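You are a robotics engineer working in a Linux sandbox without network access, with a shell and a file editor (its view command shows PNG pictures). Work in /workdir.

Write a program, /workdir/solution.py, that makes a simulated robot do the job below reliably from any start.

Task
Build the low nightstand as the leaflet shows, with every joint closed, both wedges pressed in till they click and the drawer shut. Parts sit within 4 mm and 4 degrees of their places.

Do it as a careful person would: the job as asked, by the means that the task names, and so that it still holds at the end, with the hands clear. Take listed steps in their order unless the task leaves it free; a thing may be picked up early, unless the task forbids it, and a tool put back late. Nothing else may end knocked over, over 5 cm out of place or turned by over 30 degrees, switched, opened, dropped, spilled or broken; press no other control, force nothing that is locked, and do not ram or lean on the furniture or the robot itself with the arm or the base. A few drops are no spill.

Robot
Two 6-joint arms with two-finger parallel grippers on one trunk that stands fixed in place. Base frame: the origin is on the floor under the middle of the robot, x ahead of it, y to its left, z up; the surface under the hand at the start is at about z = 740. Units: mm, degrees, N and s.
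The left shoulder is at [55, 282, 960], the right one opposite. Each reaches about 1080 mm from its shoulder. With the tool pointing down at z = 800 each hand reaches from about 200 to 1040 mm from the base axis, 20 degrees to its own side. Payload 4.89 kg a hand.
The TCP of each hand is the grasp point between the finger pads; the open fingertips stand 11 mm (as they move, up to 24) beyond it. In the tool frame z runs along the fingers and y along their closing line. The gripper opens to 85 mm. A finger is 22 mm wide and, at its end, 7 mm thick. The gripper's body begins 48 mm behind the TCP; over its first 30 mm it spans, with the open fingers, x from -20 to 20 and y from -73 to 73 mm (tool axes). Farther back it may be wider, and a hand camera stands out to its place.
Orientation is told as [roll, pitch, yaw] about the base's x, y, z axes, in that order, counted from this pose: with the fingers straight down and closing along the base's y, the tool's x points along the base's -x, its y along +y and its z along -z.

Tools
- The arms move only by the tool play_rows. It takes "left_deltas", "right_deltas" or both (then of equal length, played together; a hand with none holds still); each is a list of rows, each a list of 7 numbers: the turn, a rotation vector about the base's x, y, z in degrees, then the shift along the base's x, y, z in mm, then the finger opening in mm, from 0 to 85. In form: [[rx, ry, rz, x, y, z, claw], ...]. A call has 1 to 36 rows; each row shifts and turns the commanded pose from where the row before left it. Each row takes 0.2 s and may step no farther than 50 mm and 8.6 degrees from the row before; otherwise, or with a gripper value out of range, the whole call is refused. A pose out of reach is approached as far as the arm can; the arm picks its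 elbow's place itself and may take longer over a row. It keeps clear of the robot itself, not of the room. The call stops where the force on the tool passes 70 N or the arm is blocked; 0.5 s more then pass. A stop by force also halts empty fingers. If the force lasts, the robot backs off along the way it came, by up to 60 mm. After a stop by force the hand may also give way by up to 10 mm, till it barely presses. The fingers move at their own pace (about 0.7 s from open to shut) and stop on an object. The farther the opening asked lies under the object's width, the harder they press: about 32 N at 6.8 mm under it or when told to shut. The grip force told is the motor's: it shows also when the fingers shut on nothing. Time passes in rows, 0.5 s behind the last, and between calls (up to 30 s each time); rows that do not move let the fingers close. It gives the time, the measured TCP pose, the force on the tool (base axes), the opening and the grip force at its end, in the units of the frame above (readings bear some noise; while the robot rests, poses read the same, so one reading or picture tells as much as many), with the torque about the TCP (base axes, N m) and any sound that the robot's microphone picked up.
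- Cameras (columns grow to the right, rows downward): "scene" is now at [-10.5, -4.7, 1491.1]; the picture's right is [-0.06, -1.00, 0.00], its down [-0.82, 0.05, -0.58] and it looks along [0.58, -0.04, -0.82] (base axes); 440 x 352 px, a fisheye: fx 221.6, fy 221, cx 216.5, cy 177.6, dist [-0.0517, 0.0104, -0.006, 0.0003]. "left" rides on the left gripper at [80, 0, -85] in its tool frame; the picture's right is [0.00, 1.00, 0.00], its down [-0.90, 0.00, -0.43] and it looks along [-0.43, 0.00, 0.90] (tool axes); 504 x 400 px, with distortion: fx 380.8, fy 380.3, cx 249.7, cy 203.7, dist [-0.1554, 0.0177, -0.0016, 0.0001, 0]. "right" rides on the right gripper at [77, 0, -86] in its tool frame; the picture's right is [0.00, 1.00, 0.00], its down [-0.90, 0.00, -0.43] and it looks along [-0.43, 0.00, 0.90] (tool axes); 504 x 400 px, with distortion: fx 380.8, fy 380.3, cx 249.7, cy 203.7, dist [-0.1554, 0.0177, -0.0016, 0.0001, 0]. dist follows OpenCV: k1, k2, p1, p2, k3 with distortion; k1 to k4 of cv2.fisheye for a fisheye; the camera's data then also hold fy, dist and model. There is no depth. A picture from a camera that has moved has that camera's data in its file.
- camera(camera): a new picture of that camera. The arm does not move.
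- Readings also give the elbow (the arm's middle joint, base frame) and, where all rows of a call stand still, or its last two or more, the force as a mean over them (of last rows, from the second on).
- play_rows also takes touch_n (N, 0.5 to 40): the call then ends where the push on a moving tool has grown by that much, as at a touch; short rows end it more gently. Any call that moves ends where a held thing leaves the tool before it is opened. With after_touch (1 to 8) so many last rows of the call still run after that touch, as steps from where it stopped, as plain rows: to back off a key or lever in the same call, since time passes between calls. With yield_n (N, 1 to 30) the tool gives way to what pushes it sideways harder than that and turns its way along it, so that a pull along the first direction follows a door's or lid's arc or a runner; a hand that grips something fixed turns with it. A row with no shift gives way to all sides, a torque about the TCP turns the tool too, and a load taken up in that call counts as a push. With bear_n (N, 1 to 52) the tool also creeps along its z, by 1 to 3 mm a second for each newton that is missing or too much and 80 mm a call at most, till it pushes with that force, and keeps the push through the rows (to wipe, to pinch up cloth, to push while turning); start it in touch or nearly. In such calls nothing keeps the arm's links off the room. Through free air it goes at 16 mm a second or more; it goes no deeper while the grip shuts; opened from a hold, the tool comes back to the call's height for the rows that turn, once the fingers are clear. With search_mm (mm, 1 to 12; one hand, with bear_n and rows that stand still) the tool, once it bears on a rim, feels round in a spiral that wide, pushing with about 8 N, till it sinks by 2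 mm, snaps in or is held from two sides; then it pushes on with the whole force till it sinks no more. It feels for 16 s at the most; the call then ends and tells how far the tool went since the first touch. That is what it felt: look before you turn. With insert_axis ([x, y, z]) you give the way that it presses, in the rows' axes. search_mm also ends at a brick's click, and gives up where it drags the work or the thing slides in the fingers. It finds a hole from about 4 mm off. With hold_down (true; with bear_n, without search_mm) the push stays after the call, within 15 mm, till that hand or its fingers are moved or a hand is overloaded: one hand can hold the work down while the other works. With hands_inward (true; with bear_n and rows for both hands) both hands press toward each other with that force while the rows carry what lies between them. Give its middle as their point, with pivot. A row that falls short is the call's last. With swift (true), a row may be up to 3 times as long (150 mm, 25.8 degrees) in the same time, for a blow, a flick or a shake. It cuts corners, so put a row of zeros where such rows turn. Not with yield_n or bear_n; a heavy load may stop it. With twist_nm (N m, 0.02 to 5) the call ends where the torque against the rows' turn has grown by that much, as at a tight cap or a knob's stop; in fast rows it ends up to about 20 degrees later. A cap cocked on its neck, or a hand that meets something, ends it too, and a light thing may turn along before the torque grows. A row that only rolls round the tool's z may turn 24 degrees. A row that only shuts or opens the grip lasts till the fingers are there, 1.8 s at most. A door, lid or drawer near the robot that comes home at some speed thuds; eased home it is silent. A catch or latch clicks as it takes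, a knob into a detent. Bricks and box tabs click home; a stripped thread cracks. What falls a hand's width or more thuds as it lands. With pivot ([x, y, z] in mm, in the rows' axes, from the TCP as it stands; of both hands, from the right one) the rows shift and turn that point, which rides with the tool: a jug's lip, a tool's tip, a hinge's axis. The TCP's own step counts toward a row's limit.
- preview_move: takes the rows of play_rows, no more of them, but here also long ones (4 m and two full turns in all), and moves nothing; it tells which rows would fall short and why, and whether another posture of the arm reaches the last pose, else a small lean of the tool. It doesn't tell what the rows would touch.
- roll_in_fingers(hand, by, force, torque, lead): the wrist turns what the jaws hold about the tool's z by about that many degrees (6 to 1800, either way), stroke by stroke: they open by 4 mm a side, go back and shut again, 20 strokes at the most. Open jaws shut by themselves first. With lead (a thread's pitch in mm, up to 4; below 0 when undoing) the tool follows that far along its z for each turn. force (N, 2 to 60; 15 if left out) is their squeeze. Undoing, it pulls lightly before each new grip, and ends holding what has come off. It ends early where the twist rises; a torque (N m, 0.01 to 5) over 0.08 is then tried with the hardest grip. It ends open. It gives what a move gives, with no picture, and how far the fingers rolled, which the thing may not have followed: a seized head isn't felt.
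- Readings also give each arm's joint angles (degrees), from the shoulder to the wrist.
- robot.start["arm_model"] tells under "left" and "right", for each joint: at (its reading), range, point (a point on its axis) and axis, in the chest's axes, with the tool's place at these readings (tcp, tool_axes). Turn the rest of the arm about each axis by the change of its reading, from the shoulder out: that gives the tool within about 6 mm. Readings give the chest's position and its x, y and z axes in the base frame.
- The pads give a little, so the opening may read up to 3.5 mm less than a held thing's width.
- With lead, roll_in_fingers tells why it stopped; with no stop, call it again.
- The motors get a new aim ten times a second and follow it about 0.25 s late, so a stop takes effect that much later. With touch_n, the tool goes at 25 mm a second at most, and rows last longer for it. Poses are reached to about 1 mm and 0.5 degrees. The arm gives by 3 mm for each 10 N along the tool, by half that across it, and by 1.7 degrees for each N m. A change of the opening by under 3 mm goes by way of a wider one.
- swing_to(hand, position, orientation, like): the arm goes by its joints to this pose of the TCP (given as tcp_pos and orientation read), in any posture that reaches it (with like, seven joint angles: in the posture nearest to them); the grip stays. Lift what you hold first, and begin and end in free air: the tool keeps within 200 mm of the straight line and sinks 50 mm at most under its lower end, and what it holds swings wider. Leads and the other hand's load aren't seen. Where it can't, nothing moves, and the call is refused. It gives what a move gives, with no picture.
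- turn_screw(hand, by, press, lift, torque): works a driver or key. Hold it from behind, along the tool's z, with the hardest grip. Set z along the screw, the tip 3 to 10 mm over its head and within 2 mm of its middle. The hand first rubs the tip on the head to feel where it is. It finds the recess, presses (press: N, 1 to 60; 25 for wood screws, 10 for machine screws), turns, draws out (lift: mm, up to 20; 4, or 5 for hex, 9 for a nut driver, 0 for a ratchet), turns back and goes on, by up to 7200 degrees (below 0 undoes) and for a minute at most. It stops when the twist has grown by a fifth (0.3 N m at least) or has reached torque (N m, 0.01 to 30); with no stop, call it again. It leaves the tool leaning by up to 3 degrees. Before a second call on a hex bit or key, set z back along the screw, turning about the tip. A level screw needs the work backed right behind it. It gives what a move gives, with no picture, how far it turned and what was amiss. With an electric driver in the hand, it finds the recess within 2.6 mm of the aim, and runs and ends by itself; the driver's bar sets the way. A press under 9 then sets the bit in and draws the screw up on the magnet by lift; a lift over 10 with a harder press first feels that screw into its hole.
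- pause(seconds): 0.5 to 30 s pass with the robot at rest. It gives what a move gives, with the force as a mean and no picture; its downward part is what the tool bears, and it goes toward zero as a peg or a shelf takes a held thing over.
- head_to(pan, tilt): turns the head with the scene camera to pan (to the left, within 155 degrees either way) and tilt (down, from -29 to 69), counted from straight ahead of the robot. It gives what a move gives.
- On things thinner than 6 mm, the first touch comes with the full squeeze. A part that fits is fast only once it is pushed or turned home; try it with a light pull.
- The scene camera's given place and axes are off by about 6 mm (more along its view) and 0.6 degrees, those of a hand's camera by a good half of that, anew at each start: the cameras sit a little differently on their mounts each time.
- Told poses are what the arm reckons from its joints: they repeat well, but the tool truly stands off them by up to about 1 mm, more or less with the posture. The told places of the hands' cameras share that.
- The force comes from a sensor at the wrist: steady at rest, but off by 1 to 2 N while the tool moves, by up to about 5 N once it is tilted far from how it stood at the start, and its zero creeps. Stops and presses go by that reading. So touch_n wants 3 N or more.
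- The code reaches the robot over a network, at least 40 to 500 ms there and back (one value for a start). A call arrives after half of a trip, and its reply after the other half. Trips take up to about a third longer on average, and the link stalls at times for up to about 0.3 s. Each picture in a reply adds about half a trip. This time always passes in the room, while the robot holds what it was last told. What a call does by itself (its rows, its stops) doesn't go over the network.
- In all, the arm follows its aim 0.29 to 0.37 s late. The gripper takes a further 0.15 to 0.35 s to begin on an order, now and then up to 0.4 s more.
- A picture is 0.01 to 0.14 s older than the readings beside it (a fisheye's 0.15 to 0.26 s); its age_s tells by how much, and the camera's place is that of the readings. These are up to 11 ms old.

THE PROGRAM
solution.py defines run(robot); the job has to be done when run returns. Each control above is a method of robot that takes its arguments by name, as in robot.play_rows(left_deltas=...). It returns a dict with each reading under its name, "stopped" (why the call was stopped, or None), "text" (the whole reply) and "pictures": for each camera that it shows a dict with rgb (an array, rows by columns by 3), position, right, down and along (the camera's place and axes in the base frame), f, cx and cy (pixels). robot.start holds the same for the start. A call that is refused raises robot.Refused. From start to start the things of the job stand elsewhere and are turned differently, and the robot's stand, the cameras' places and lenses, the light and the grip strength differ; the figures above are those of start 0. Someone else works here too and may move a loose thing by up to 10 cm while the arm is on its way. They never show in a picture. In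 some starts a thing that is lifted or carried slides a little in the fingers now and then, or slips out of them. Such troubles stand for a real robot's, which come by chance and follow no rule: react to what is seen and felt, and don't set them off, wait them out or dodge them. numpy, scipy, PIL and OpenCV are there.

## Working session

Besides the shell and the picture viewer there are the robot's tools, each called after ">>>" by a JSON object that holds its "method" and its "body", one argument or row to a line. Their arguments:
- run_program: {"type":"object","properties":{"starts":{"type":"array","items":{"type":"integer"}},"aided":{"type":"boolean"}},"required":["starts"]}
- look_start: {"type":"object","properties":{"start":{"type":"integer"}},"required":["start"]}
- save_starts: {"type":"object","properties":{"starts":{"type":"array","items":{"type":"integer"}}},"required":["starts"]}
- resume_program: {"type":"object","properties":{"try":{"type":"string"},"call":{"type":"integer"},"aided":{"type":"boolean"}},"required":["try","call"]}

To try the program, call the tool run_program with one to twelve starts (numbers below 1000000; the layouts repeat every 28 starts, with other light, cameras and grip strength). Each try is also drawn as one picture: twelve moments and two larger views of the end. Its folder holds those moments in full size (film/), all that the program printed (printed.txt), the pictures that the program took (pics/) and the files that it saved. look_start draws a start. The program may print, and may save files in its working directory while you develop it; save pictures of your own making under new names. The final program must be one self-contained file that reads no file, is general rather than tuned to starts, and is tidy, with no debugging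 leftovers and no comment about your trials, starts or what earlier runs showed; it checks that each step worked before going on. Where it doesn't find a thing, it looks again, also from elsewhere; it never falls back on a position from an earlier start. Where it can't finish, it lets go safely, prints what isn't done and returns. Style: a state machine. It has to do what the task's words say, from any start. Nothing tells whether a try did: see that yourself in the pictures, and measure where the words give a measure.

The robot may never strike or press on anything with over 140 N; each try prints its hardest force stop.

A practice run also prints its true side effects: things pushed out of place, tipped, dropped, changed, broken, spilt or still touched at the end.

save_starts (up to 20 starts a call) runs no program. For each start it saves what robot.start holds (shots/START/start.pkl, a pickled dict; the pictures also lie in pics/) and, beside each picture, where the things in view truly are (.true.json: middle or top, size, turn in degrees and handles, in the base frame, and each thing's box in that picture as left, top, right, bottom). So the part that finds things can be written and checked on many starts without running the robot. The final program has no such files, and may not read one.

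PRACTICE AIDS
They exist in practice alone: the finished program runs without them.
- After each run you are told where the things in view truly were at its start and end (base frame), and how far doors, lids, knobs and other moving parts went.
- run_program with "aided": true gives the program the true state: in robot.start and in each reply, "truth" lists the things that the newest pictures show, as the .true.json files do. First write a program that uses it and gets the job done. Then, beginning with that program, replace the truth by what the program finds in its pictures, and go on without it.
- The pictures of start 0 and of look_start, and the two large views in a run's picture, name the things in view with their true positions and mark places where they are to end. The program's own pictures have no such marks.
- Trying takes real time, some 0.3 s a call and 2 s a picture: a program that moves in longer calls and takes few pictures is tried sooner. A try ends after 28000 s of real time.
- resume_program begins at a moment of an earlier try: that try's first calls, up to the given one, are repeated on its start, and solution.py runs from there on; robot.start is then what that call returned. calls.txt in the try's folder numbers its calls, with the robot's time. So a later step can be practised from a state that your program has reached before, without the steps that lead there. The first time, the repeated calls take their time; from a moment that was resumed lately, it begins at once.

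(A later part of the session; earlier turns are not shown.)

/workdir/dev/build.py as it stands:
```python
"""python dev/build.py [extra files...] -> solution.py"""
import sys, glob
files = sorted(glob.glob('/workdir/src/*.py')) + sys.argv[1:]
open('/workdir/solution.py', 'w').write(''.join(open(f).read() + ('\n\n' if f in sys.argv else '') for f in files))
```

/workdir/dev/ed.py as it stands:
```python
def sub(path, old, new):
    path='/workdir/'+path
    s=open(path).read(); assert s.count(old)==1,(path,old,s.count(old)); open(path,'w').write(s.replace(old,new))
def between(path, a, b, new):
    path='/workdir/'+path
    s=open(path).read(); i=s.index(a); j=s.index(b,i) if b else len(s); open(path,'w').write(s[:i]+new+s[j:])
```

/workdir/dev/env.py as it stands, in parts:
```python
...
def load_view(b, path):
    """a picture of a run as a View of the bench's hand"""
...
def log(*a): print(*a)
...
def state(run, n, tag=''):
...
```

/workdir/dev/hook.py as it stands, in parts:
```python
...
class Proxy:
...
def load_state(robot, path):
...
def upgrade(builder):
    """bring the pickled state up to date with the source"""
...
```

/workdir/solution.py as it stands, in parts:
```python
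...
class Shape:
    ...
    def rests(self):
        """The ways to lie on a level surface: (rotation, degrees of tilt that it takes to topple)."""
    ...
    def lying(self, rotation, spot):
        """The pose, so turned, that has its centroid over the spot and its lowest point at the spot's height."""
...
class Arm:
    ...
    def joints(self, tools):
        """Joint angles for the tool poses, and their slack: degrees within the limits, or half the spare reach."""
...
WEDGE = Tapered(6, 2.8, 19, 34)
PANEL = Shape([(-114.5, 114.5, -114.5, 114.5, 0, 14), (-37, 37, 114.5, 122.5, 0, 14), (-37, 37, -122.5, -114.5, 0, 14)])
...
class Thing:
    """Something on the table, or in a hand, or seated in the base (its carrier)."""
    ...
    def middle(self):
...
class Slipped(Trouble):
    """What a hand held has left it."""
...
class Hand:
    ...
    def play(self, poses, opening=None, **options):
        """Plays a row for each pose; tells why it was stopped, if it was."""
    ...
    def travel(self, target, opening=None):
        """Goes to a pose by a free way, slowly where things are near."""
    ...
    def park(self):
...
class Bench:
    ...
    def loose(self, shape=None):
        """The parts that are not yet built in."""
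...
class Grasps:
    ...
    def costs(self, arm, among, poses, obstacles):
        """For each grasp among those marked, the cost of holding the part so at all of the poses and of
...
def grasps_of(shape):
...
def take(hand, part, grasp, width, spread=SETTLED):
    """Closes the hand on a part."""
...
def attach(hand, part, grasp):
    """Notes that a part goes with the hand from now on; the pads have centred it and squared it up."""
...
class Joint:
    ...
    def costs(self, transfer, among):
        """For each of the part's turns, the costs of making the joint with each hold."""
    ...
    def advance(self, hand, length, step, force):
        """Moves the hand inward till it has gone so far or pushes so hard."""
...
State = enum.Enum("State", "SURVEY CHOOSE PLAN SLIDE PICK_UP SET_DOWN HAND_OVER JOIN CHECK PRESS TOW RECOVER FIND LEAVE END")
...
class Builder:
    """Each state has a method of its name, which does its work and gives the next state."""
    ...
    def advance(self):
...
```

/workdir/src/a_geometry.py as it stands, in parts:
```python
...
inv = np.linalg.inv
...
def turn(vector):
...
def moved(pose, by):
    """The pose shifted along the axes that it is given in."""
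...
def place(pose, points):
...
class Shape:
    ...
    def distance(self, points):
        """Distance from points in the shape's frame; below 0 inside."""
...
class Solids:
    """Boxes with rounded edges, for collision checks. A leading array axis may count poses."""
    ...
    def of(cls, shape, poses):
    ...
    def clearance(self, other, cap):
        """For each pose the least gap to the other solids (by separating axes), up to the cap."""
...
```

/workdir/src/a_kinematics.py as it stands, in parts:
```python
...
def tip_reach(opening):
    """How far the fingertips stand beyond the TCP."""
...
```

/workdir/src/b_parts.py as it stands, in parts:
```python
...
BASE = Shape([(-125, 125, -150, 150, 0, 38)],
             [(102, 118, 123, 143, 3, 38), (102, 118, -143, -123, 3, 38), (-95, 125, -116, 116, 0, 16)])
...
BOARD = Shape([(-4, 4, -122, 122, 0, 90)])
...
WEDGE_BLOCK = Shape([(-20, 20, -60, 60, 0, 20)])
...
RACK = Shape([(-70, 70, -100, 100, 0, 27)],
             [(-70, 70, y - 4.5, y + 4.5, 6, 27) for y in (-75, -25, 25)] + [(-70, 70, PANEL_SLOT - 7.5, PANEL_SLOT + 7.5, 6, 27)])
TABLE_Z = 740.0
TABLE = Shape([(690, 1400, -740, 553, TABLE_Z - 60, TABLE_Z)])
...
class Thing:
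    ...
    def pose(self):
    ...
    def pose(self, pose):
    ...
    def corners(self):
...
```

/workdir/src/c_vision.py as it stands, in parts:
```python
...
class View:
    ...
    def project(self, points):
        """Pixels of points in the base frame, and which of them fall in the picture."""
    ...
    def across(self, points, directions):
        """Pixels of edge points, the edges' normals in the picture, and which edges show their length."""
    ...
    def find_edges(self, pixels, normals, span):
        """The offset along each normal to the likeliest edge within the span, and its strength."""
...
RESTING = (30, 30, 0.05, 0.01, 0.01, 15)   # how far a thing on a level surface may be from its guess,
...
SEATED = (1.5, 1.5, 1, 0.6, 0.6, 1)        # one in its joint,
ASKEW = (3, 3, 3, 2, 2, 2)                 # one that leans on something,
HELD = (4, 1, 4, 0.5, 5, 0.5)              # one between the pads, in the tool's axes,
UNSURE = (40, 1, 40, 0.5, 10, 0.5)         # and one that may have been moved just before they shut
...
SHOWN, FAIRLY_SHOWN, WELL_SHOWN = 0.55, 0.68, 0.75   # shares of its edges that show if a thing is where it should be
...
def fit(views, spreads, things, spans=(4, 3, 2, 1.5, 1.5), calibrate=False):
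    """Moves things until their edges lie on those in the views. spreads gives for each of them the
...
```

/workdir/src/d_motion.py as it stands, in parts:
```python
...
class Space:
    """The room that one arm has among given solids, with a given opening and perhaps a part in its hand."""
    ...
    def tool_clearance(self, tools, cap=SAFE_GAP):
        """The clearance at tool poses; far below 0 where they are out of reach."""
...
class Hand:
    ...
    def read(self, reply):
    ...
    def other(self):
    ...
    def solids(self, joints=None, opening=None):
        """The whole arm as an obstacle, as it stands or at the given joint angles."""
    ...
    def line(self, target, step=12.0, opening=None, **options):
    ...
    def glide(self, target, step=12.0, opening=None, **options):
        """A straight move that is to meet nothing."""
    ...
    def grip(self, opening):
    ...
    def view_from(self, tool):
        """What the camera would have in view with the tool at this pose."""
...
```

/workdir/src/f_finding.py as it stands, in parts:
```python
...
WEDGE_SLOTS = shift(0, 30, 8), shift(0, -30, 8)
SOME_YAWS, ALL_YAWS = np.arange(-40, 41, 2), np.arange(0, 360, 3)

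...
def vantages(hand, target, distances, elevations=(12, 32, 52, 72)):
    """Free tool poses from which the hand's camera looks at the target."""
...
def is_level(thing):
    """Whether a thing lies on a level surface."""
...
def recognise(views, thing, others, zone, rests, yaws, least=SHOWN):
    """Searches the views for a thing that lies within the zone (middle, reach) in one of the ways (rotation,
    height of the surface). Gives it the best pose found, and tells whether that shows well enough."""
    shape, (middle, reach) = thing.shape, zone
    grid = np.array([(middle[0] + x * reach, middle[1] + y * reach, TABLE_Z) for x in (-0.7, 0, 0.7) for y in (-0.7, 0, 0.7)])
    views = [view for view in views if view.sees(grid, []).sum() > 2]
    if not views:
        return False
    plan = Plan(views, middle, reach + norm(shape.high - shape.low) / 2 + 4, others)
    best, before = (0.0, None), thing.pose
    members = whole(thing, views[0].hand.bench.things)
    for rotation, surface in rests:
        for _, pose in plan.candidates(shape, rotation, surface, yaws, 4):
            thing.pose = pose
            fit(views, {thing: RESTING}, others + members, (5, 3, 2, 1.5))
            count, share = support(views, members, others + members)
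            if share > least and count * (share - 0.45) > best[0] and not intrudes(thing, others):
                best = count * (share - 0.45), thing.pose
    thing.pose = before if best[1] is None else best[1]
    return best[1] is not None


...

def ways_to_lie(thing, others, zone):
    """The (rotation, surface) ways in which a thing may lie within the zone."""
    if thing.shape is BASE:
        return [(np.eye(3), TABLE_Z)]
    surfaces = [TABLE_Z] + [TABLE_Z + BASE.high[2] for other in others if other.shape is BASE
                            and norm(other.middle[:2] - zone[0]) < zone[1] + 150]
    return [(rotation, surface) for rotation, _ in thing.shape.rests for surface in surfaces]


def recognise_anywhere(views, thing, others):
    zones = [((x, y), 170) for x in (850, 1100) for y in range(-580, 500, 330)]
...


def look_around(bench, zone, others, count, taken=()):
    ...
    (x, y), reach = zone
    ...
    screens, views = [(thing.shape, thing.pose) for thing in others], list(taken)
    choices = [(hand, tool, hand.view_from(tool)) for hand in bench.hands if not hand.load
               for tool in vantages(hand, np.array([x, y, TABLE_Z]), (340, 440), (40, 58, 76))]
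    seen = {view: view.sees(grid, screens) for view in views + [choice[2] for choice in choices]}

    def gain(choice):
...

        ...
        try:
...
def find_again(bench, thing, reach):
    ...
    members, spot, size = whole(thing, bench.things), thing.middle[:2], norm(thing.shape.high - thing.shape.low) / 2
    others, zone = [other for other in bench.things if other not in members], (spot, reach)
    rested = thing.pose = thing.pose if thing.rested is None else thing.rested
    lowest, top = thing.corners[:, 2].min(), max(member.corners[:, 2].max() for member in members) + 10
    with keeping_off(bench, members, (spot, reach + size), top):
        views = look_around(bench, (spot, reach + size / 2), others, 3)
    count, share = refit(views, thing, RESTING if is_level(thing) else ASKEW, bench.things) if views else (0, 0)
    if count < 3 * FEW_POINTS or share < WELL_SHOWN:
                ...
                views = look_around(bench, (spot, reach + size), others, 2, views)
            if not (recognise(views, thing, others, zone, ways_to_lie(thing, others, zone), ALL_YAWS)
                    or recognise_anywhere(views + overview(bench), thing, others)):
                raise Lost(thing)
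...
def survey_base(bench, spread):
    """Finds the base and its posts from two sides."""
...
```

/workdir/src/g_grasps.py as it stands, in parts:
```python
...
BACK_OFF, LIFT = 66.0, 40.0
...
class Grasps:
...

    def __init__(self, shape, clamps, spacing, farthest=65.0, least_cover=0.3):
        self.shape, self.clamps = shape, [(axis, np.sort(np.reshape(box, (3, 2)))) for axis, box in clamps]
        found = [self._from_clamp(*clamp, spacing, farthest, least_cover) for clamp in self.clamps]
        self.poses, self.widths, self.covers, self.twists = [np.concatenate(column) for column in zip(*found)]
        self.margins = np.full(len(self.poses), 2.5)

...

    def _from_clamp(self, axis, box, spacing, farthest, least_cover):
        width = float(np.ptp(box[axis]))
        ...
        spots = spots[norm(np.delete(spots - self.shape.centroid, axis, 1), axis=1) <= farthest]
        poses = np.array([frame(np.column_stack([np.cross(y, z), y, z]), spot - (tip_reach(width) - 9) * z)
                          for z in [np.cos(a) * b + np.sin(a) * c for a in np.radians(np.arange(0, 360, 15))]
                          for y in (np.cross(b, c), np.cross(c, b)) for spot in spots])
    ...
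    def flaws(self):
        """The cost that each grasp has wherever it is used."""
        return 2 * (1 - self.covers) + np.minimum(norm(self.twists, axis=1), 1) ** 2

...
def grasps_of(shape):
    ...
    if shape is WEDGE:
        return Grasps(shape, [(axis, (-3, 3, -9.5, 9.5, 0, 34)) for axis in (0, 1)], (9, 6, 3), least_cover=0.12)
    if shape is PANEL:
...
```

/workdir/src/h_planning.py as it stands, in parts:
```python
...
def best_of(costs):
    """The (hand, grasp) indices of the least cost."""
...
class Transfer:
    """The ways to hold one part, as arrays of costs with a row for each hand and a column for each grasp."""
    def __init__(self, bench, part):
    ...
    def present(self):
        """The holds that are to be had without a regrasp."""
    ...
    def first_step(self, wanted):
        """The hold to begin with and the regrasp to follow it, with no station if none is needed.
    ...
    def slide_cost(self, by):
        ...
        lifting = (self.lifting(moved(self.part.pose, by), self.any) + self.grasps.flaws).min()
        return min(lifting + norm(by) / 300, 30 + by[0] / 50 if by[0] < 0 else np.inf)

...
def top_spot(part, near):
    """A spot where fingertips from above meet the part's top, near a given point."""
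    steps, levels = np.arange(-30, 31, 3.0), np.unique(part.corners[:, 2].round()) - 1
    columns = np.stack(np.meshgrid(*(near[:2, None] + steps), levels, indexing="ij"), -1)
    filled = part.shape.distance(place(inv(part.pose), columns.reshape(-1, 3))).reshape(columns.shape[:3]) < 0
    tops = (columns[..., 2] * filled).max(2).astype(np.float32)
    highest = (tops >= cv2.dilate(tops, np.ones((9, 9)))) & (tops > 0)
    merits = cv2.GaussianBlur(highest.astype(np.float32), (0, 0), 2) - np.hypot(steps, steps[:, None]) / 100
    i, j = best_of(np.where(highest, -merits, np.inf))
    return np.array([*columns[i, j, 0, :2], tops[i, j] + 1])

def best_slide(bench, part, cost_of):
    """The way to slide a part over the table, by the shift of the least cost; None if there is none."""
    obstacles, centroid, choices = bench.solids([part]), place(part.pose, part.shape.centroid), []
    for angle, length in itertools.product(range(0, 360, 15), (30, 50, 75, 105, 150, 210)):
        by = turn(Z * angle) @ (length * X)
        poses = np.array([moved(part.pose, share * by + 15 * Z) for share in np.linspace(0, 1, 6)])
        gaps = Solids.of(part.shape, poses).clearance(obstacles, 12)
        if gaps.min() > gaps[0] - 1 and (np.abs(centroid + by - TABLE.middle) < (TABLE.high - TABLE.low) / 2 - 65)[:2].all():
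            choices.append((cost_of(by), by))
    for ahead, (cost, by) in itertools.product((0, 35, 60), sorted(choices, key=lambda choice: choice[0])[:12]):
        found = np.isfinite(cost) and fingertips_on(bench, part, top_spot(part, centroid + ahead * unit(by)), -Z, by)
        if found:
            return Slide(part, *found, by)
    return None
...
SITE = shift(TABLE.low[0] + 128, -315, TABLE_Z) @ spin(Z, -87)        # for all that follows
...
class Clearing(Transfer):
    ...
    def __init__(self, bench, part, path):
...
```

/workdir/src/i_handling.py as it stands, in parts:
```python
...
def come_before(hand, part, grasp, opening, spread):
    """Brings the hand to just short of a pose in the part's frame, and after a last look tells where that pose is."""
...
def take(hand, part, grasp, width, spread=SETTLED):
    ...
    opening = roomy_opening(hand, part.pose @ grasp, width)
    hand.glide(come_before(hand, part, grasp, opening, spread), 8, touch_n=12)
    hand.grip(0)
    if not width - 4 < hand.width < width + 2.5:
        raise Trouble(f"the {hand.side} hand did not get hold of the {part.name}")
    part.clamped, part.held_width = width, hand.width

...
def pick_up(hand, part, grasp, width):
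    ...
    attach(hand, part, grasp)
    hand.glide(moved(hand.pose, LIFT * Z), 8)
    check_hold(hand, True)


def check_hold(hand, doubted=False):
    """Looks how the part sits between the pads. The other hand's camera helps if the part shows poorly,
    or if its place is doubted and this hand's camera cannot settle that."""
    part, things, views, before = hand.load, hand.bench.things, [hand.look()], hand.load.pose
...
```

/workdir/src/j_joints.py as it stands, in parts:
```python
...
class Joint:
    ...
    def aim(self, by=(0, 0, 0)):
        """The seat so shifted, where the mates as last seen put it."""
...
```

```bash
cd /workdir; for d in runs/03[2-5]_*; do echo $d $(stat -c %y $d/log.txt | cut -c12-19) $(ls -tr $d/pics/* | head -1 | xargs stat -c %y | cut -c12-19) $(tail -1 $d/calls.txt | cut -c1-60) $(ls $d/pics/*.png | wc -l); done; ls runs/035_start0 | grep -v state_; ls -la --time-style=full-iso bak | head; head -c 600 runs/035_start0/printed.txt; df -h /workdir | tail -1
```

```text
runs/032_start1 20:12:06 00:00:00 545 1586.3 s play_rows 164
runs/032_start2 19:46:36 00:00:00 268 735.4 s camera 84
runs/032_start4 20:12:26 00:00:00 596 1574.8 s play_rows 183
runs/032_start5 20:02:30 00:00:00 477 1284.7 s play_rows 151
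runs/032_start6 20:09:01 00:00:00 522 1487.3 s play_rows 164
runs/032_start7 19:45:49 00:00:00 273 693.6 s camera 83
runs/033_start2 20:55:31 00:00:00 284 716.0 s play_rows 19
runs/034_start2 21:16:27 00:00:00 337 975.8 s camera 37
runs/035_start0 22:16:28 00:00:00 545 1596.3 s play_rows 168
runs/035_start10 22:19:48 00:00:00 562 1805.7 s play_rows 173
runs/035_start11 21:57:30 00:00:00 348 1012.7 s play_rows 126
runs/035_start12 21:57:02 00:00:00 325 930.8 s play_rows 118
runs/035_start13 21:55:13 00:00:00 317 908.4 s play_rows 115
runs/035_start14 22:18:28 00:00:00 550 1642.0 s play_rows 185
runs/035_start2 22:07:17 00:00:00 530 1362.4 s camera 196
runs/035_start3 21:57:07 00:00:00 316 960.4 s play_rows 111
runs/035_start5 22:14:37 00:00:00 546 1462.6 s play_rows 164
runs/035_start7 22:21:06 00:00:00 591 1654.9 s play_rows 178
runs/035_start8 21:47:56 00:00:00 322 716.3 s play_rows 110
runs/035_start9 21:58:02 00:00:00 313 974.6 s play_rows 114
calls.txt
film
film.png
log.txt
ov
pics
printed.txt
solution.py
total 32
drwxr-xr-x  8 agent agent 4096 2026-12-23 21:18:12.361664857 +0000 .
drwxr-xr-x 10 agent agent 4096 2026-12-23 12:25:44.535099598 +0000 ..
drwxr-xr-x  2 agent agent 4096 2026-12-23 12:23:28.725820771 +0000 src_0
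drwxr-xr-x  2 agent agent 4096 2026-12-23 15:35:30.036327210 +0000 src_1
drwxr-xr-x  2 agent agent 4096 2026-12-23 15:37:57.476967427 +0000 src_2
drwxr-xr-x  2 agent agent 4096 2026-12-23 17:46:39.991021991 +0000 src_3
drwxr-xr-x  2 agent agent 4096 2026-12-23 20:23:16.933062913 +0000 src_4
drwxr-xr-x  2 agent agent 4096 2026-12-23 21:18:12.373584867 +0000 src_5
HAND_OVER: the back board slipped out of the left hand
PICK_UP: the right side arm slipped out of the right hand
The nightstand is built.
calls 545 t 1596.3 made 11
/dev/vda        252G   11G   71G  14% /
```

```bash
cd /workdir; for d in runs/035_*; do echo $d $(stat -c '%y' $d/log.txt $d/film.png $d/calls.txt $d/printed.txt $d $d/pics $d/solution.py | cut -c12-19) $(stat -c '%z' $d/log.txt | cut -c12-19) $(ls $d/state_0000* | xargs stat -c %y | cut -c12-19); done; ls -la --time-style=full-iso dev /tmp/*.py | sort -k6,7 | tail -8
```

```text
runs/035_start0 22:16:28 00:00:00 00:00:00 22:16:28 22:18:03 22:16:06 21:18:56 22:16:28 21:18:58
runs/035_start10 22:19:48 00:00:00 00:00:00 22:19:48 22:21:08 22:19:32 21:19:34 22:19:48 21:19:36
runs/035_start11 21:57:30 00:00:00 00:00:00 21:57:30 21:58:37 21:57:10 21:19:39 21:57:30 21:19:40
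runs/035_start12 21:57:02 00:00:00 00:00:00 21:57:02 21:58:13 21:56:26 21:20:13 21:57:02 21:20:15
runs/035_start13 21:55:13 00:00:00 00:00:00 21:55:13 21:56:23 21:54:27 21:19:40 21:55:13 21:19:41
runs/035_start14 22:18:28 00:00:00 00:00:00 22:18:28 22:20:21 22:18:01 21:19:40 22:18:28 21:19:41
runs/035_start2 22:07:17 00:00:00 00:00:00 22:07:17 22:08:28 22:07:14 21:18:56 22:07:17 21:18:58
runs/035_start3 21:57:07 00:00:00 00:00:00 21:57:07 21:58:24 21:56:35 21:20:19 21:57:07 21:20:22
runs/035_start5 22:14:37 00:00:00 00:00:00 22:14:37 22:16:15 22:13:54 21:18:56 22:14:37 21:18:58
runs/035_start7 22:21:06 00:00:00 00:00:00 22:21:06 22:22:25 22:20:49 21:18:55 22:21:06 21:18:58
runs/035_start8 21:47:56 00:00:00 00:00:00 21:47:56 21:49:05 21:46:43 21:20:21 21:47:56 21:20:24
runs/035_start9 21:58:02 00:00:00 00:00:00 21:58:02 21:59:07 21:57:41 21:20:17 21:58:02 21:20:21
-rw-r--r-- 1 agent agent   59 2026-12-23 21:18:12.384996842 +0000 /tmp/extra.py
-rwxr-xr-x  1 agent agent  498 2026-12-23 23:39:27.455630910 +0000 seg.sh
drwxr-xr-x  3 agent agent 4096 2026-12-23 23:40:34.695627890 +0000 .
-rw-r--r-- 1 agent agent  598 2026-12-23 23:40:34.706434555 +0000 /tmp/t3.py
-rw-r--r--  1 agent agent 1587 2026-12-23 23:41:40.643624929 +0000 cal.py
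-rw-r--r-- 1 agent agent  460 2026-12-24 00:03:12.031566934 +0000 /tmp/t.py
-rw-r--r-- 1 agent agent 2461 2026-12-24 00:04:24.666262696 +0000 /tmp/e.py
-rw-r--r-- 1 agent agent  622 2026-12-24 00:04:45.181543642 +0000 /tmp/t2.py
```

```bash
cd /workdir; cat > /tmp/e.py <<'E'
exec(open('/workdir/dev/ed.py').read())
# C
sub('src/f_finding.py', """    choices = [(hand, tool, hand.view_from(tool)) for hand in bench.hands if not hand.load
               for tool in vantages(hand, np.array([x, y, TABLE_Z]), (340, 440), (40, 58, 76))]
""", """    choices = []
    for distances in ((340, 440), (540,), (660,), (780,)):
        if len(choices) < 3 * count:
            choices += [(hand, tool, hand.view_from(tool)) for hand in bench.hands if not hand.load
                        for tool in vantages(hand, np.array([x, y, TABLE_Z]), distances, (40, 58, 76))]
""")
sub('src/f_finding.py', """    others, zone = [other for other in bench.things if other not in members], (spot, reach)
""", """    others, zone = [other for other in bench.things if other not in members], (spot, reach)
    if len(members) > 1:
        with contextlib.suppress(Lost):
            survey_base(bench, RESTING)
            return
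""")
sub('src/f_finding.py', """            if not (recognise(views, thing, others, zone, ways_to_lie(thing, others, zone), ALL_YAWS)
                    or recognise_anywhere""", """            if not (recognise(views, thing, others, zone, ways_to_lie(thing, others, zone), ALL_YAWS, WELL_SHOWN)
                    or recognise(views, thing, others, zone, ways_to_lie(thing, others, zone, TILTS), ALL_YAWS)
                    or recognise_anywhere""")
between('src/f_finding.py', "def ways_to_lie", "def recognise_anywhere", '''def ways_to_lie(thing, others, zone, tilts=()):
    """The (rotation, surface) ways in which a thing may lie within the zone: level, or leaning by one of the tilts."""
    if thing.shape is BASE:
        return [(np.eye(3), TABLE_Z)]
    surfaces = [TABLE_Z] + [TABLE_Z + other.shape.high[2] for other in others if other.shape in (BASE, RACK, WEDGE_BLOCK)
                            and other.shape.distance(place(inv(other.pose), [(*zone[0], TABLE_Z)]))[0] < zone[1]]
    rotations = [rotation for rotation, _ in thing.shape.rests]
    flat = rotations[0]
    rotations += [turn(tilt * flat @ axis) @ flat for tilt in tilts for axis in np.eye(3) if abs(flat[2] @ axis) < 0.5]
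    return list(itertools.product(rotations, surfaces))


''')
sub('src/f_finding.py', "SOME_YAWS, ALL_YAWS = np.arange(-40, 41, 2), np.arange(0, 360, 3)", "SOME_YAWS, ALL_YAWS, TILTS = np.arange(-40, 41, 2), np.arange(0, 360, 3), (9, 19, 30, 42, 54, 66, 78)")
sub('src/f_finding.py', "fit(views, {thing: RESTING}, others + members, (5, 3, 2, 1.5))", "fit(views, {thing: RESTING if is_level(thing) else LEANING}, others + members, (5, 3, 2, 1.5))")
sub('src/c_vision.py', """ASKEW = (3, 3, 3, 2, 2, 2)                 # one that leans on something,
""", """LEANING = (30, 30, 6, 8, 8, 15)            # one that leans on something,
ASKEW = (3, 3, 3, 2, 2, 2)                 # one that has been seen to do so,
""")
# B
sub('src/i_handling.py', """    hand.glide(moved(hand.pose, LIFT * Z), 8)
    check_hold(hand, True)
""", """    hand.glide(moved(hand.pose, LIFT * Z), 8)
    rises = np.arange(0, 300, 20)
    gaps = Solids.of(part.shape, np.array([moved(part.pose, rise * Z) for rise in rises])).clearance(hand.bench.solids([part]), 4)
    if gaps[0] < 2 < gaps.max():
        hand.glide(moved(hand.pose, rises[np.argmax(gaps > 2)] * Z), 5, touch_n=10)
    check_hold(hand, True)
""")
# flat wedge
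sub('src/g_grasps.py', """    def __init__(self, shape, clamps, spacing, farthest=65.0, least_cover=0.3):
""", """    def __init__(self, shape, clamps, spacing, farthest=65.0, least_cover=0.3, nipping=False):
""")
sub('src/g_grasps.py', """        found = [self._from_clamp(*clamp, spacing, farthest, least_cover) for clamp in self.clamps]
""", """        found = [self._from_clamp(*clamp, spacing, farthest, least_cover) for clamp in self.clamps]
        found += [self._from_clamp(*self.clamps[-1], spacing, farthest, 0.03, -0.7, 90)] * nipping
""")
sub('src/g_grasps.py', "def _from_clamp(self, axis, box, spacing, farthest, least_cover):", "def _from_clamp(self, axis, box, spacing, farthest, least_cover, depth=9, angle=15):")
sub('src/g_grasps.py', "spot - (tip_reach(width) - 9) * z)", "spot - (tip_reach(width) - depth) * z)")
sub('src/g_grasps.py', "np.arange(0, 360, 15))]", "np.arange(0, 360, angle))]")
sub('src/g_grasps.py', "return 2 * (1 - self.covers) + np.minimum", "return 2 * (1 - self.covers) + 4 * (self.covers < 0.1) + np.minimum")
sub('src/g_grasps.py', "(9, 6, 3), least_cover=0.12)", "(9, 6, 3), least_cover=0.12, nipping=True)")
sub('src/i_handling.py', """    hand.glide(come_before(hand, part, grasp, opening, spread), 8, touch_n=12)
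    hand.grip(0)
""", """    hand.glide(come_before(hand, part, grasp, opening, spread), 8, touch_n=12)
    if np.ptp(part.corners[:, 2]) < 7 and hand.pose[2, 2] < -0.9 and hand.line(moved(hand.pose, -8 * Z), 1, touch_n=3):
        hand.glide(moved(hand.pose, 1.6 * Z))
    hand.grip(0)
""")
# sliding to the table's edge
between('src/h_planning.py', "    obstacles, centroid, choices = bench.solids([part]), place(part.pose, part.shape.centroid), []", "    for ahead, (cost, by)", '''    obstacles, centroid, choices = bench.solids([part]), place(part.pose, part.shape.centroid), []
    brink = TABLE.low[0] + (28 if part.shape is BOARD else 65)
    ways = turn(np.outer(range(0, 360, 15), Z)) @ X
    shifts = [length * way for way in ways for length in (30, 50, 75, 105, 150, 210)]
    shifts += [way * (brink - centroid[0]) / way[0] for way in ways if 8 < centroid[0] - brink < -210 * way[0]]
    for by in shifts:
        poses = np.array([moved(part.pose, share * by + 15 * Z) for share in np.linspace(0, 1, 6)])
        gaps, end = Solids.of(part.shape, poses).clearance(obstacles, 12), centroid + by
        if gaps.min() > gaps[0] - 1 and end[0] > brink - 1 and TABLE.low[1] + 65 < end[1] < TABLE.high[1] - 65:
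            choices.append((cost_of(by), by))
''')
E
python /tmp/e.py; cat > /tmp/t.py <<'E'
exec(open('/workdir/dev/env.py').read())
ims = []
for run in ('035_start0', '035_start7'):
    b = state(run, 26, '') if run != '035_start7' else load_state(None, sorted(glob.glob(f'/workdir/runs/{run}/state_*'))[1])
    bench = b.bench
    fs = sorted(glob.glob(f'/workdir/runs/{run}/pics/0*.png'))
    for f in fs[3:15]:
        v = load_view(bench, f)
        pts = np.array([(690, y, 740.) for y in range(-740, 553, 10)])
        px, ok = v.project(pts)
        if ok.sum() > 15:
            px, nrm, _ = v.across(pts[ok], np.tile(Y, (ok.sum(), 1)))
            off, s = v.find_edges(px, nrm, 12)
            slope = ((v.project(pts[ok] + X)[0] - px) * nrm).sum(1)
            print(run, os.path.basename(f), ok.sum(), np.percentile((off / slope)[s > .03], [25, 50, 75]).round(1) if (s > .03).any() else None)
E
python /tmp/t.py
```

```text
035_start0 002_left.png 21 [-0.  0.  0.]
035_start0 005_left.png 86 [-0.9  1.4  1.6]
035_start0 007_left.png 23 [0.4 0.4 0.5]
035_start0 012_left.png 29 [0.  0.1 0.1]
035_start0 020_right.png 71 [0.9 1.1 1.3]
035_start0 028_right.png 39 [-1.  -0.8 -0.6]
035_start7 002_left.png 27 [1. 1. 1.]
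035_start7 005_left.png 85 [-0.1  0.1  0.3]
035_start7 007_left.png 31 [1.1 1.1 1.1]
035_start7 009_left.png 21 [0.7 0.8 0.9]
035_start7 012_left.png 30 [2.  2.1 2.2]
035_start7 018_right.png 16 [1.1 1.1 1.1]
035_start7 021_right.png 71 [0.7 0.8 0.8]
035_start7 028_right.png 39 [2.1 2.2 2.3]
```

```bash
cd /workdir; cat > /tmp/e.py <<'E'
exec(open('/workdir/dev/ed.py').read())
sub('src/h_planning.py', """    steps, levels = np.arange(-30, 31, 3.0), np.unique(part.corners[:, 2].round()) - 1
""", """    steps, levels = np.arange(-30, 31, 3.0), np.arange(TABLE_Z, part.corners[:, 2].max(), 1.0)
""")
sub('src/h_planning.py', "highest = (tops >= cv2.dilate(tops, np.ones((9, 9)))) & (tops > 0)", "highest = (tops >= cv2.dilate(tops, np.ones((9, 9))) - 5) & (tops > 0)")
sub('src/h_planning.py', "tops[i, j] + 1])", "tops[i, j] + 0.5])")
E
python /tmp/e.py; cat > dev/drops.py <<'E'
CASES = {  # start % 12: shape, how many to put away first, lift, shift, or a place to carry it to
    0: (BOARD, 0, 40, (0, -7, 0), None), 1: (BOARD, 0, 40, (0, 7, 0), None), 2: (BOARD, 0, 32, (0, 0, 0), None),
    3: (BOARD, 0, 40, (0, 0, 0), (800, -10, 950)), 4: (BOARD, 1, 40, (0, -7, 0), None), 5: (BOARD, 0, 40, (0, 0, 0), (850, -130, 950)),
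    6: (WEDGE, 0, 22, (0, 0, 0), None), 7: (WEDGE, 0, 40, (5, 0, 0), None), 8: (WEDGE, 0, 40, (0, 0, 0), (780, -210, 1000)),
    9: (PANEL, 0, 40, (0, 9, 0), None), 10: (PANEL, 3, 40, (0, -9, 0), None), 11: (WEDGE, 0, 40, (30, 0, 0), None)}
def fetch(bench, part, lift):
    tr = Transfer(bench, part); side, g = best_of(tr.present()); hand = bench.hands[side]
    take(hand, part, tr.grasps.poses[g], tr.grasps.widths[g]); part.rested = part.pose; attach(hand, part, tr.grasps.poses[g])
    hand.glide(moved(hand.pose, lift * Z), 8); return hand
def run(robot):
    global ROBOT
    ROBOT = Proxy(robot); builder = Builder(ROBOT); bench = builder.bench
    try:
        builder.advance()
        shape, away, lift, by, spot = CASES[int(os.getcwd().split('start')[-1]) % 12]
        for k in range(away):
            part = min(bench.loose(BOARD), key=lambda p: abs(p.middle[1])); hand = fetch(bench, part, 110)
            hand.glide(moved(hand.pose, (-420, 0, 0)), 25); hand.load = None; hand.grip(40); bench.things.remove(part); hand.park()
        part = min(bench.loose(shape), key=lambda p: abs(p.middle[1])); hand = fetch(bench, part, lift)
        if any(by): hand.glide(moved(hand.pose, by), 8)
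        if spot: hand.travel(moved(hand.pose, spot - part.middle))
        slip = Slipped(hand); hand.grip(part.clamped + 6); hand.play([hand.pose] * 3); 
        if shape is WEDGE: hand.grip(part.clamped + 1)
        bench.things.append(Thing('true base', BASE, bench.base.pose)); bench.base.pose = SITE
        for j in builder.joints:
            if j.shape is shape: builder.joint = j; break
            j.closed = True
        builder.part, builder.troubles, builder.state = part, [(State.PICK_UP, slip)], State.RECOVER
        while builder.state not in (State.END, State.JOIN, State.LEAVE) and len(builder.troubles) < 6 and builder.states < 45: builder.advance()
        print('ended in', builder.state.name)
    except Exception:
        log(traceback.format_exc()[-900:]); print('CRASH')
E
python dev/build.py dev/hook.py dev/drops.py && python -m py_compile solution.py; cat > /tmp/t.py <<'E'
exec(open('/workdir/dev/env.py').read())
b = state('035_start14', 432, 'PICK') if 0 else state('035_start14', 426, 'CHECK'); bench = b.bench; upgrade(b)
g = grasps_of(WEDGE); print(len(g.poses), (g.covers < .1).sum())
w = bench.loose(WEDGE)[0]; j = b.joints[8]
for spot, yaw, r in (((780, -20, 740), 0, 0), ((780, -20, 740), 70, 1), ((753, -110, 760), 100, 0), ((730, 30, 740), 200, 0), ((900, -60, 740), 290, 0)):
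    w.pose = WEDGE.lying(turn(Z * yaw) @ WEDGE.rests[r][0], np.array(spot, float))
    t0 = time.time(); tr = Transfer(bench, w); pr = tr.present(); c = j.costs(tr, tr.any); st = tr.first_step(c.min(0))
    print(spot, np.isfinite(pr).sum(), st and (st.hold, g.poses[st.hold[1]][:3, 3].round(), g.poses[st.hold[1]][:3, 2].round(2), g.covers[st.hold[1]], st.station is None), round(time.time() - t0))
b = state('035_start14', 235, ''); bench = b.bench; upgrade(b); w = min(bench.loose(BOARD), key=lambda p: p.middle[1]); j = b.joints[3]
for spot, yaw, r in (((820, 0, 740), 0, 0), ((820, 0, 740), 80, 1), ((900, 10, 740), 100, 0), ((900, 96, 767), 90, 0)):
    w.pose = BOARD.lying(turn(Z * yaw) @ BOARD.rests[r][0], np.array(spot, float))
    for k in range(4):
        t0 = time.time(); tr = Transfer(bench, w); pr = tr.present()
        if np.isfinite(pr).any():
            st = tr.first_step(j.costs(tr, tr.any).min(0)); print('   lift', pr.min(), st and (st.hold, st.taken), round(time.time() - t0)); break
        s = best_slide(bench, w, tr.slide_cost); print(w.middle.round(), np.ptp(w.corners, axis=0).round(), s and s.by.round(), round(time.time() - t0))
        if not s: break
        w.pose = moved(w.pose, s.by)
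E
python /tmp/t.py
```

```text
3134 52
(780, -20, 740) 16 ((0, 3095), array([25.,  0., 10.]), array([-1.,  0.,  0.]), np.float64(0.07692407692307689), False) 8
(780, -20, 740) 16 ((0, 3066), array([-25.,   0.,  10.]), array([1., 0., 0.]), np.float64(0.07692407692307689), False) 5
(753, -110, 760) 16 ((0, 3106), array([25.,  0., 10.]), array([-1.,  0.,  0.]), np.float64(0.07692407692307689), False) 8
(730, 30, 740) 24 ((0, 3106), array([25.,  0., 10.]), array([-1.,  0.,  0.]), np.float64(0.07692407692307689), False) 8
(900, -60, 740) 0 None 2
[820.   0. 744.] [ 90. 244.   8.] [-102.  -27.    0.] 31
   lift 2.0050019772399006 ((1, 2434), None) 1
[820.   0. 744.] [256. 131.   8.] [-72.  19.   0.] 2
   lift 0.2787721749382076 ((0, 1632), 795) 3
[900.  10. 744.] [256. 131.   8.] [ -0. -30.   0.] 4
[900. -20. 744.] [256. 131.   8.] None 5
[900.  96. 771.] [244.  90.   8.] [-150.    0.    0.] 18
   lift 0.2077808898316784 ((0, 1684), 795) 5
```

```bash
cd /workdir; sed -i 's/30 + by\[0\] \/ 50 if by\[0\] < 0 else np.inf/30 + by[0] \/ 50 if by[0] < -7 else np.inf/' src/h_planning.py; cat > /tmp/t.py <<'E'
exec(open('/workdir/dev/env.py').read())
b = state('035_start14', 426, 'CHECK'); bench = b.bench; upgrade(b)
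g = grasps_of(WEDGE); nip = np.flatnonzero((g.covers < .1) & (abs(g.poses[:, 0, 2]) > .9))
w = bench.loose(WEDGE)[0]; j = b.joints[8]
w.pose = WEDGE.lying(WEDGE.rests[0][0], np.array((780, -20, 740.)))
tr = Transfer(bench, w); pr = tr.present(); c = j.costs(tr, tr.any)
for i in nip:
    tools = np.array([j.aim((0,0,4)) @ t @ g.poses[i] for t in j.turns])
    print(i, g.poses[i][:3, 3].round(), g.poses[i][:3, 0].round(), g.covers[i].round(2), pr[:, i], c[:, :, i].ravel(), [(h.arm.joints(tools)[1].round(), Space(h.arm, tr.obstacles, 19).tool_clearance(tools).round()) for h in bench.hands])
st = tr.first_step(c.min(0)); print(st, g.poses[st.taken] if st.taken else '')
E
python /tmp/t.py
```

```text
3052 [-25.   0.   3.] [-0.  0.  1.] 0.05 [inf inf] [inf inf inf inf] [(array([ -11., -245.]), array([-99., -99.])), (array([-9., 22.]), array([-99.,  -6.]))]
3053 [-25.   0.   4.] [-0.  0.  1.] 0.05 [inf inf] [inf inf inf inf] [(array([ -11., -245.]), array([-99., -99.])), (array([-9., 22.]), array([-99.,  -6.]))]
3054 [-25.   0.   7.] [-0.  0.  1.] 0.06 [inf inf] [inf inf inf inf] [(array([ -11., -245.]), array([-99., -99.])), (array([-9., 22.]), array([-99.,  -6.]))]
3055 [-25.   0.  10.] [-0.  0.  1.] 0.08 [inf inf] [inf inf inf inf] [(array([ -11., -245.]), array([-99., -99.])), (array([-9., 22.]), array([-99.,  -6.]))]
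3056 [-25.   0.  13.] [-0.  0.  1.] 0.08 [inf inf] [inf inf inf inf] [(array([ -11., -246.]), array([-99., -99.])), (array([-9., 22.]), array([-99.,  -6.]))]
3057 [-25.   0.  16.] [-0.  0.  1.] 0.08 [inf inf] [inf inf inf inf] [(array([ -11., -246.]), array([-99., -99.])), (array([-9., 22.]), array([-99.,  -6.]))]
3058 [-25.   0.  19.] [-0.  0.  1.] 0.08 [inf inf] [inf inf inf inf] [(array([ -11., -246.]), array([-99., -99.])), (array([-9., 22.]), array([-99.,  -3.]))]
3059 [-25.   0.  22.] [-0.  0.  1.] 0.08 [inf inf] [inf inf inf inf] [(array([ -11., -246.]), array([-99., -99.])), (array([-9., 22.]), array([-99.,   0.]))]
3060 [-25.   0.  25.] [-0.  0.  1.] 0.06 [inf inf] [ inf  inf  inf 0.88] [(array([ -11., -247.]), array([-99., -99.])), (array([-9., 22.]), array([-99.,   3.]))]
3061 [-25.   0.  28.] [-0.  0.  1.] 0.06 [inf inf] [ inf  inf  inf 0.26] [(array([ -11., -247.]), array([-99., -99.])), (array([-9., 22.]), array([-99.,   6.]))]
3062 [-25.   0.  31.] [-0.  0.  1.] 0.05 [inf inf] [ inf  inf  inf 0.01] [(array([ -11., -247.]), array([-99., -99.])), (array([-9., 22.]), array([-99.,   9.]))]
3063 [-25.   0.   3.] [ 0.  0. -1.] 0.05 [inf inf] [inf inf inf inf] [(array([ -11., -245.]), array([-99., -99.])), (array([-9., -7.]), array([-99., -99.]))]
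3064 [-25.   0.   4.] [ 0.  0. -1.] 0.05 [inf inf] [inf inf inf inf] [(array([ -11., -245.]), array([-99., -99.])), (array([-9., -7.]), array([-99., -99.]))]
3065 [-25.   0.   7.] [ 0.  0. -1.] 0.06 [inf inf] [inf inf inf inf] [(array([ -11., -245.]), array([-99., -99.])), (array([-9., -7.]), array([-99., -99.]))]
3066 [-25.   0.  10.] [ 0.  0. -1.] 0.08 [inf inf] [inf inf inf inf] [(array([ -11., -245.]), array([-99., -99.])), (array([-9., -7.]), array([-99., -99.]))]
3067 [-25.   0.  13.] [ 0.  0. -1.] 0.08 [inf inf] [inf inf inf inf] [(array([ -11., -246.]), array([-99., -99.])), (array([-9., -7.]), array([-99., -99.]))]
3068 [-25.   0.  16.] [ 0.  0. -1.] 0.08 [inf inf] [inf inf inf inf] [(array([ -11., -246.]), array([-99., -99.])), (array([-9., -7.]), array([-99., -99.]))]
3069 [-25.   0.  19.] [ 0.  0. -1.] 0.08 [inf inf] [inf inf inf inf] [(array([ -11., -246.]), array([-99., -99.])), (array([-9., -7.]), array([-99., -99.]))]
3070 [-25.   0.  22.] [ 0.  0. -1.] 0.08 [inf inf] [inf inf inf inf] [(array([ -11., -246.]), array([-99., -99.])), (array([-9., -7.]), array([-99., -99.]))]
3071 [-25.   0.  25.] [ 0.  0. -1.] 0.06 [inf inf] [inf inf inf inf] [(array([ -11., -247.]), array([-99., -99.])), (array([-9., -7.]), array([-99., -99.]))]
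3072 [-25.   0.  28.] [ 0.  0. -1.] 0.06 [inf inf] [inf inf inf inf] [(array([ -11., -247.]), array([-99., -99.])), (array([-9., -7.]), array([-99., -99.]))]
3073 [-25.   0.  31.] [ 0.  0. -1.] 0.05 [inf inf] [inf inf inf inf] [(array([ -11., -247.]), array([-99., -99.])), (array([-9., -7.]), array([-99., -99.]))]
3092 [25.  0.  3.] [-0. -0. -1.] 0.05 [inf inf] [inf inf inf inf] [(array([-245.,  -11.]), array([-99., -99.])), (array([-7., -9.]), array([-99., -99.]))]
3093 [25.  0.  4.] [-0. -0. -1.] 0.05 [inf inf] [inf inf inf inf] [(array([-245.,  -11.]), array([-99., -99.])), (array([-7., -9.]), array([-99., -99.]))]
3094 [25.  0.  7.] [-0. -0. -1.] 0.06 [inf inf] [inf inf inf inf] [(array([-245.,  -11.]), array([-99., -99.])), (array([-7., -9.]), array([-99., -99.]))]
3095 [25.  0. 10.] [-0. -0. -1.] 0.08 [6.94  inf] [inf inf inf inf] [(array([-245.,  -11.]), array([-99., -99.])), (array([-7., -9.]), array([-99., -99.]))]
3096 [25.  0. 13.] [-0. -0. -1.] 0.08 [6.95  inf] [inf inf inf inf] [(array([-246.,  -11.]), array([-99., -99.])), (array([-7., -9.]), array([-99., -99.]))]
3097 [25.  0. 16.] [-0. -0. -1.] 0.08 [6.95  inf] [inf inf inf inf] [(array([-246.,  -11.]), array([-99., -99.])), (array([-7., -9.]), array([-99., -99.]))]
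3098 [25.  0. 19.] [-0. -0. -1.] 0.08 [6.96  inf] [inf inf inf inf] [(array([-246.,  -11.]), array([-99., -99.])), (array([-7., -9.]), array([-99., -99.]))]
3099 [25.  0. 22.] [-0. -0. -1.] 0.08 [6.96  inf] [inf inf inf inf] [(array([-246.,  -11.]), array([-99., -99.])), (array([-7., -9.]), array([-99., -99.]))]
3100 [25.  0. 25.] [-0. -0. -1.] 0.06 [6.99  inf] [inf inf inf inf] [(array([-247.,  -11.]), array([-99., -99.])), (array([-7., -9.]), array([-99., -99.]))]
3101 [25.  0. 28.] [-0. -0. -1.] 0.06 [6.99  inf] [inf inf inf inf] [(array([-247.,  -11.]), array([-99., -99.])), (array([-7., -9.]), array([-99., -99.]))]
3102 [25.  0. 31.] [-0. -0. -1.] 0.05 [7.01  inf] [inf inf inf inf] [(array([-247.,  -11.]), array([-99., -99.])), (array([-7., -9.]), array([-99., -99.]))]
3103 [25.  0.  3.] [ 0. -0.  1.] 0.05 [inf inf] [inf inf inf inf] [(array([-245.,  -11.]), array([-99., -99.])), (array([22., -9.]), array([ -6., -99.]))]
3104 [25.  0.  4.] [ 0. -0.  1.] 0.05 [inf inf] [inf inf inf inf] [(array([-245.,  -11.]), array([-99., -99.])), (array([22., -9.]), array([ -6., -99.]))]
3105 [25.  0.  7.] [ 0. -0.  1.] 0.06 [inf inf] [inf inf inf inf] [(array([-245.,  -11.]), array([-99., -99.])), (array([22., -9.]), array([ -6., -99.]))]
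3106 [25.  0. 10.] [ 0. -0.  1.] 0.08 [6.94  inf] [inf inf inf inf] [(array([-245.,  -11.]), array([-99., -99.])), (array([22., -9.]), array([ -6., -99.]))]
3107 [25.  0. 13.] [ 0. -0.  1.] 0.08 [6.95  inf] [inf inf inf inf] [(array([-246.,  -11.]), array([-99., -99.])), (array([22., -9.]), array([ -6., -99.]))]
3108 [25.  0. 16.] [ 0. -0.  1.] 0.08 [6.95  inf] [inf inf inf inf] [(array([-246.,  -11.]), array([-99., -99.])), (array([22., -9.]), array([ -6., -99.]))]
3109 [25.  0. 19.] [ 0. -0.  1.] 0.08 [6.96  inf] [inf inf inf inf] [(array([-246.,  -11.]), array([-99., -99.])), (array([22., -9.]), array([ -3., -99.]))]
3110 [25.  0. 22.] [ 0. -0.  1.] 0.08 [6.96  inf] [inf inf inf inf] [(array([-246.,  -11.]), array([-99., -99.])), (array([22., -9.]), array([  0., -99.]))]
3111 [25.  0. 25.] [ 0. -0.  1.] 0.06 [6.99  inf] [ inf 0.88  inf  inf] [(array([-247.,  -11.]), array([-99., -99.])), (array([22., -9.]), array([  3., -99.]))]
3112 [25.  0. 28.] [ 0. -0.  1.] 0.06 [6.99  inf] [ inf 0.26  inf  inf] [(array([-247.,  -11.]), array([-99., -99.])), (array([22., -9.]), array([  6., -99.]))]
3113 [25.  0. 31.] [ 0. -0.  1.] 0.05 [7.01  inf] [ inf 0.01  inf  inf] [(array([-247.,  -11.]), array([-99., -99.])), (array([22., -9.]), array([  9., -99.]))]
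Regrasp(hold=(0, 3095), station=array([[ -1.  ,   0.01,   0.  , 783.39],
       [ -0.01,  -1.  ,   0.  , -34.03],
       [  0.  ,   0.  ,   1.  , 971.76],
       [  0.  ,   0.  ,   0.  ,   1.  ]]), taken=3123) [[ 1.    0.   -0.    0.  ]
 [ 0.   -1.   -0.    0.  ]
 [-0.    0.   -1.   52.61]
 [ 0.    0.    0.    1.  ]]
```

```bash
cd /workdir; sed -i 's/spacing, farthest, 0.03, -0.7, 90)/spacing, farthest, 0.03, -1.3, 180)/' src/g_grasps.py; cat > /tmp/t.py <<'E'
exec(open('/workdir/dev/env.py').read())
b = state('035_start14', 426, 'CHECK'); bench = b.bench; upgrade(b)
g = grasps_of(WEDGE); print(len(g.poses), (g.covers < .1).sum())
w = bench.loose(WEDGE)[0]; j = b.joints[8]
for spot, yaw, r in (((780, -20, 740), 0, 0), ((780, -20, 740), 70, 1), ((753, -110, 760), 100, 0), ((753, -110, 760), 200, 1), ((730, 30, 740), 200, 0), ((800, -110, 740), 290, 0), ((710, -110, 740), 20, 0)):
    w.pose = WEDGE.lying(turn(Z * yaw) @ WEDGE.rests[r][0], np.array(spot, float))
    t0 = time.time(); tr = Transfer(bench, w); pr = tr.present(); c = j.costs(tr, tr.any); st = tr.first_step(c.min(0))
    print(spot, np.isfinite(pr).sum(1), st and (st.hold, g.poses[st.hold[1]][:3, 3].round(), g.poses[st.hold[1]][:3, 2].round(2), st.station is None, st.taken and (g.poses[st.taken][:3, 2:].T.round(1), g.widths[st.taken], g.covers[st.taken])), round(time.time() - t0))
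E
python /tmp/t.py; python dev/build.py dev/hook.py dev/drops.py && python -m py_compile solution.py
```

```text
3096 44
(780, -20, 740) [22  0] ((0, 3085), array([25.,  0.,  3.]), array([-1.,  0.,  0.]), False, (array([[ 0. ,  0.3, -1. ],
       [ 0. ,  2.1, 45.7]]), np.float64(6.0), np.float64(0.21794971794871798))) 4
(780, -20, 740) [22  0] ((0, 3052), array([-25.,   0.,   3.]), array([1., 0., 0.]), False, (array([[-0. , -0.3, -1. ],
       [ 0. , -2.1, 45.7]]), np.float64(6.0), np.float64(0.21794971794871798))) 4
(753, -110, 760) [22  0] ((0, 3074), array([25.,  0.,  3.]), array([-1.,  0.,  0.]), False, (array([[-0. , -0. , -1. ],
       [ 0. ,  0. , 46.2]]), np.float64(6.0), np.float64(0.3076933076923078))) 4
(753, -110, 760) [22  0] ((0, 3064), array([-25.,   0.,   4.]), array([1., 0., 0.]), False, (array([[-0. , -0. , -1. ],
       [ 0. ,  0. , 46.2]]), np.float64(6.0), np.float64(0.3076933076923078))) 4
(730, 30, 740) [22 11] ((0, 3085), array([25.,  0.,  3.]), array([-1.,  0.,  0.]), False, (array([[ 0. ,  0.3, -1. ],
       [ 0. ,  2.1, 45.7]]), np.float64(6.0), np.float64(0.21794971794871798))) 4
(800, -110, 740) [0 0] None 2
(710, -110, 740) [10  0] None 16
```

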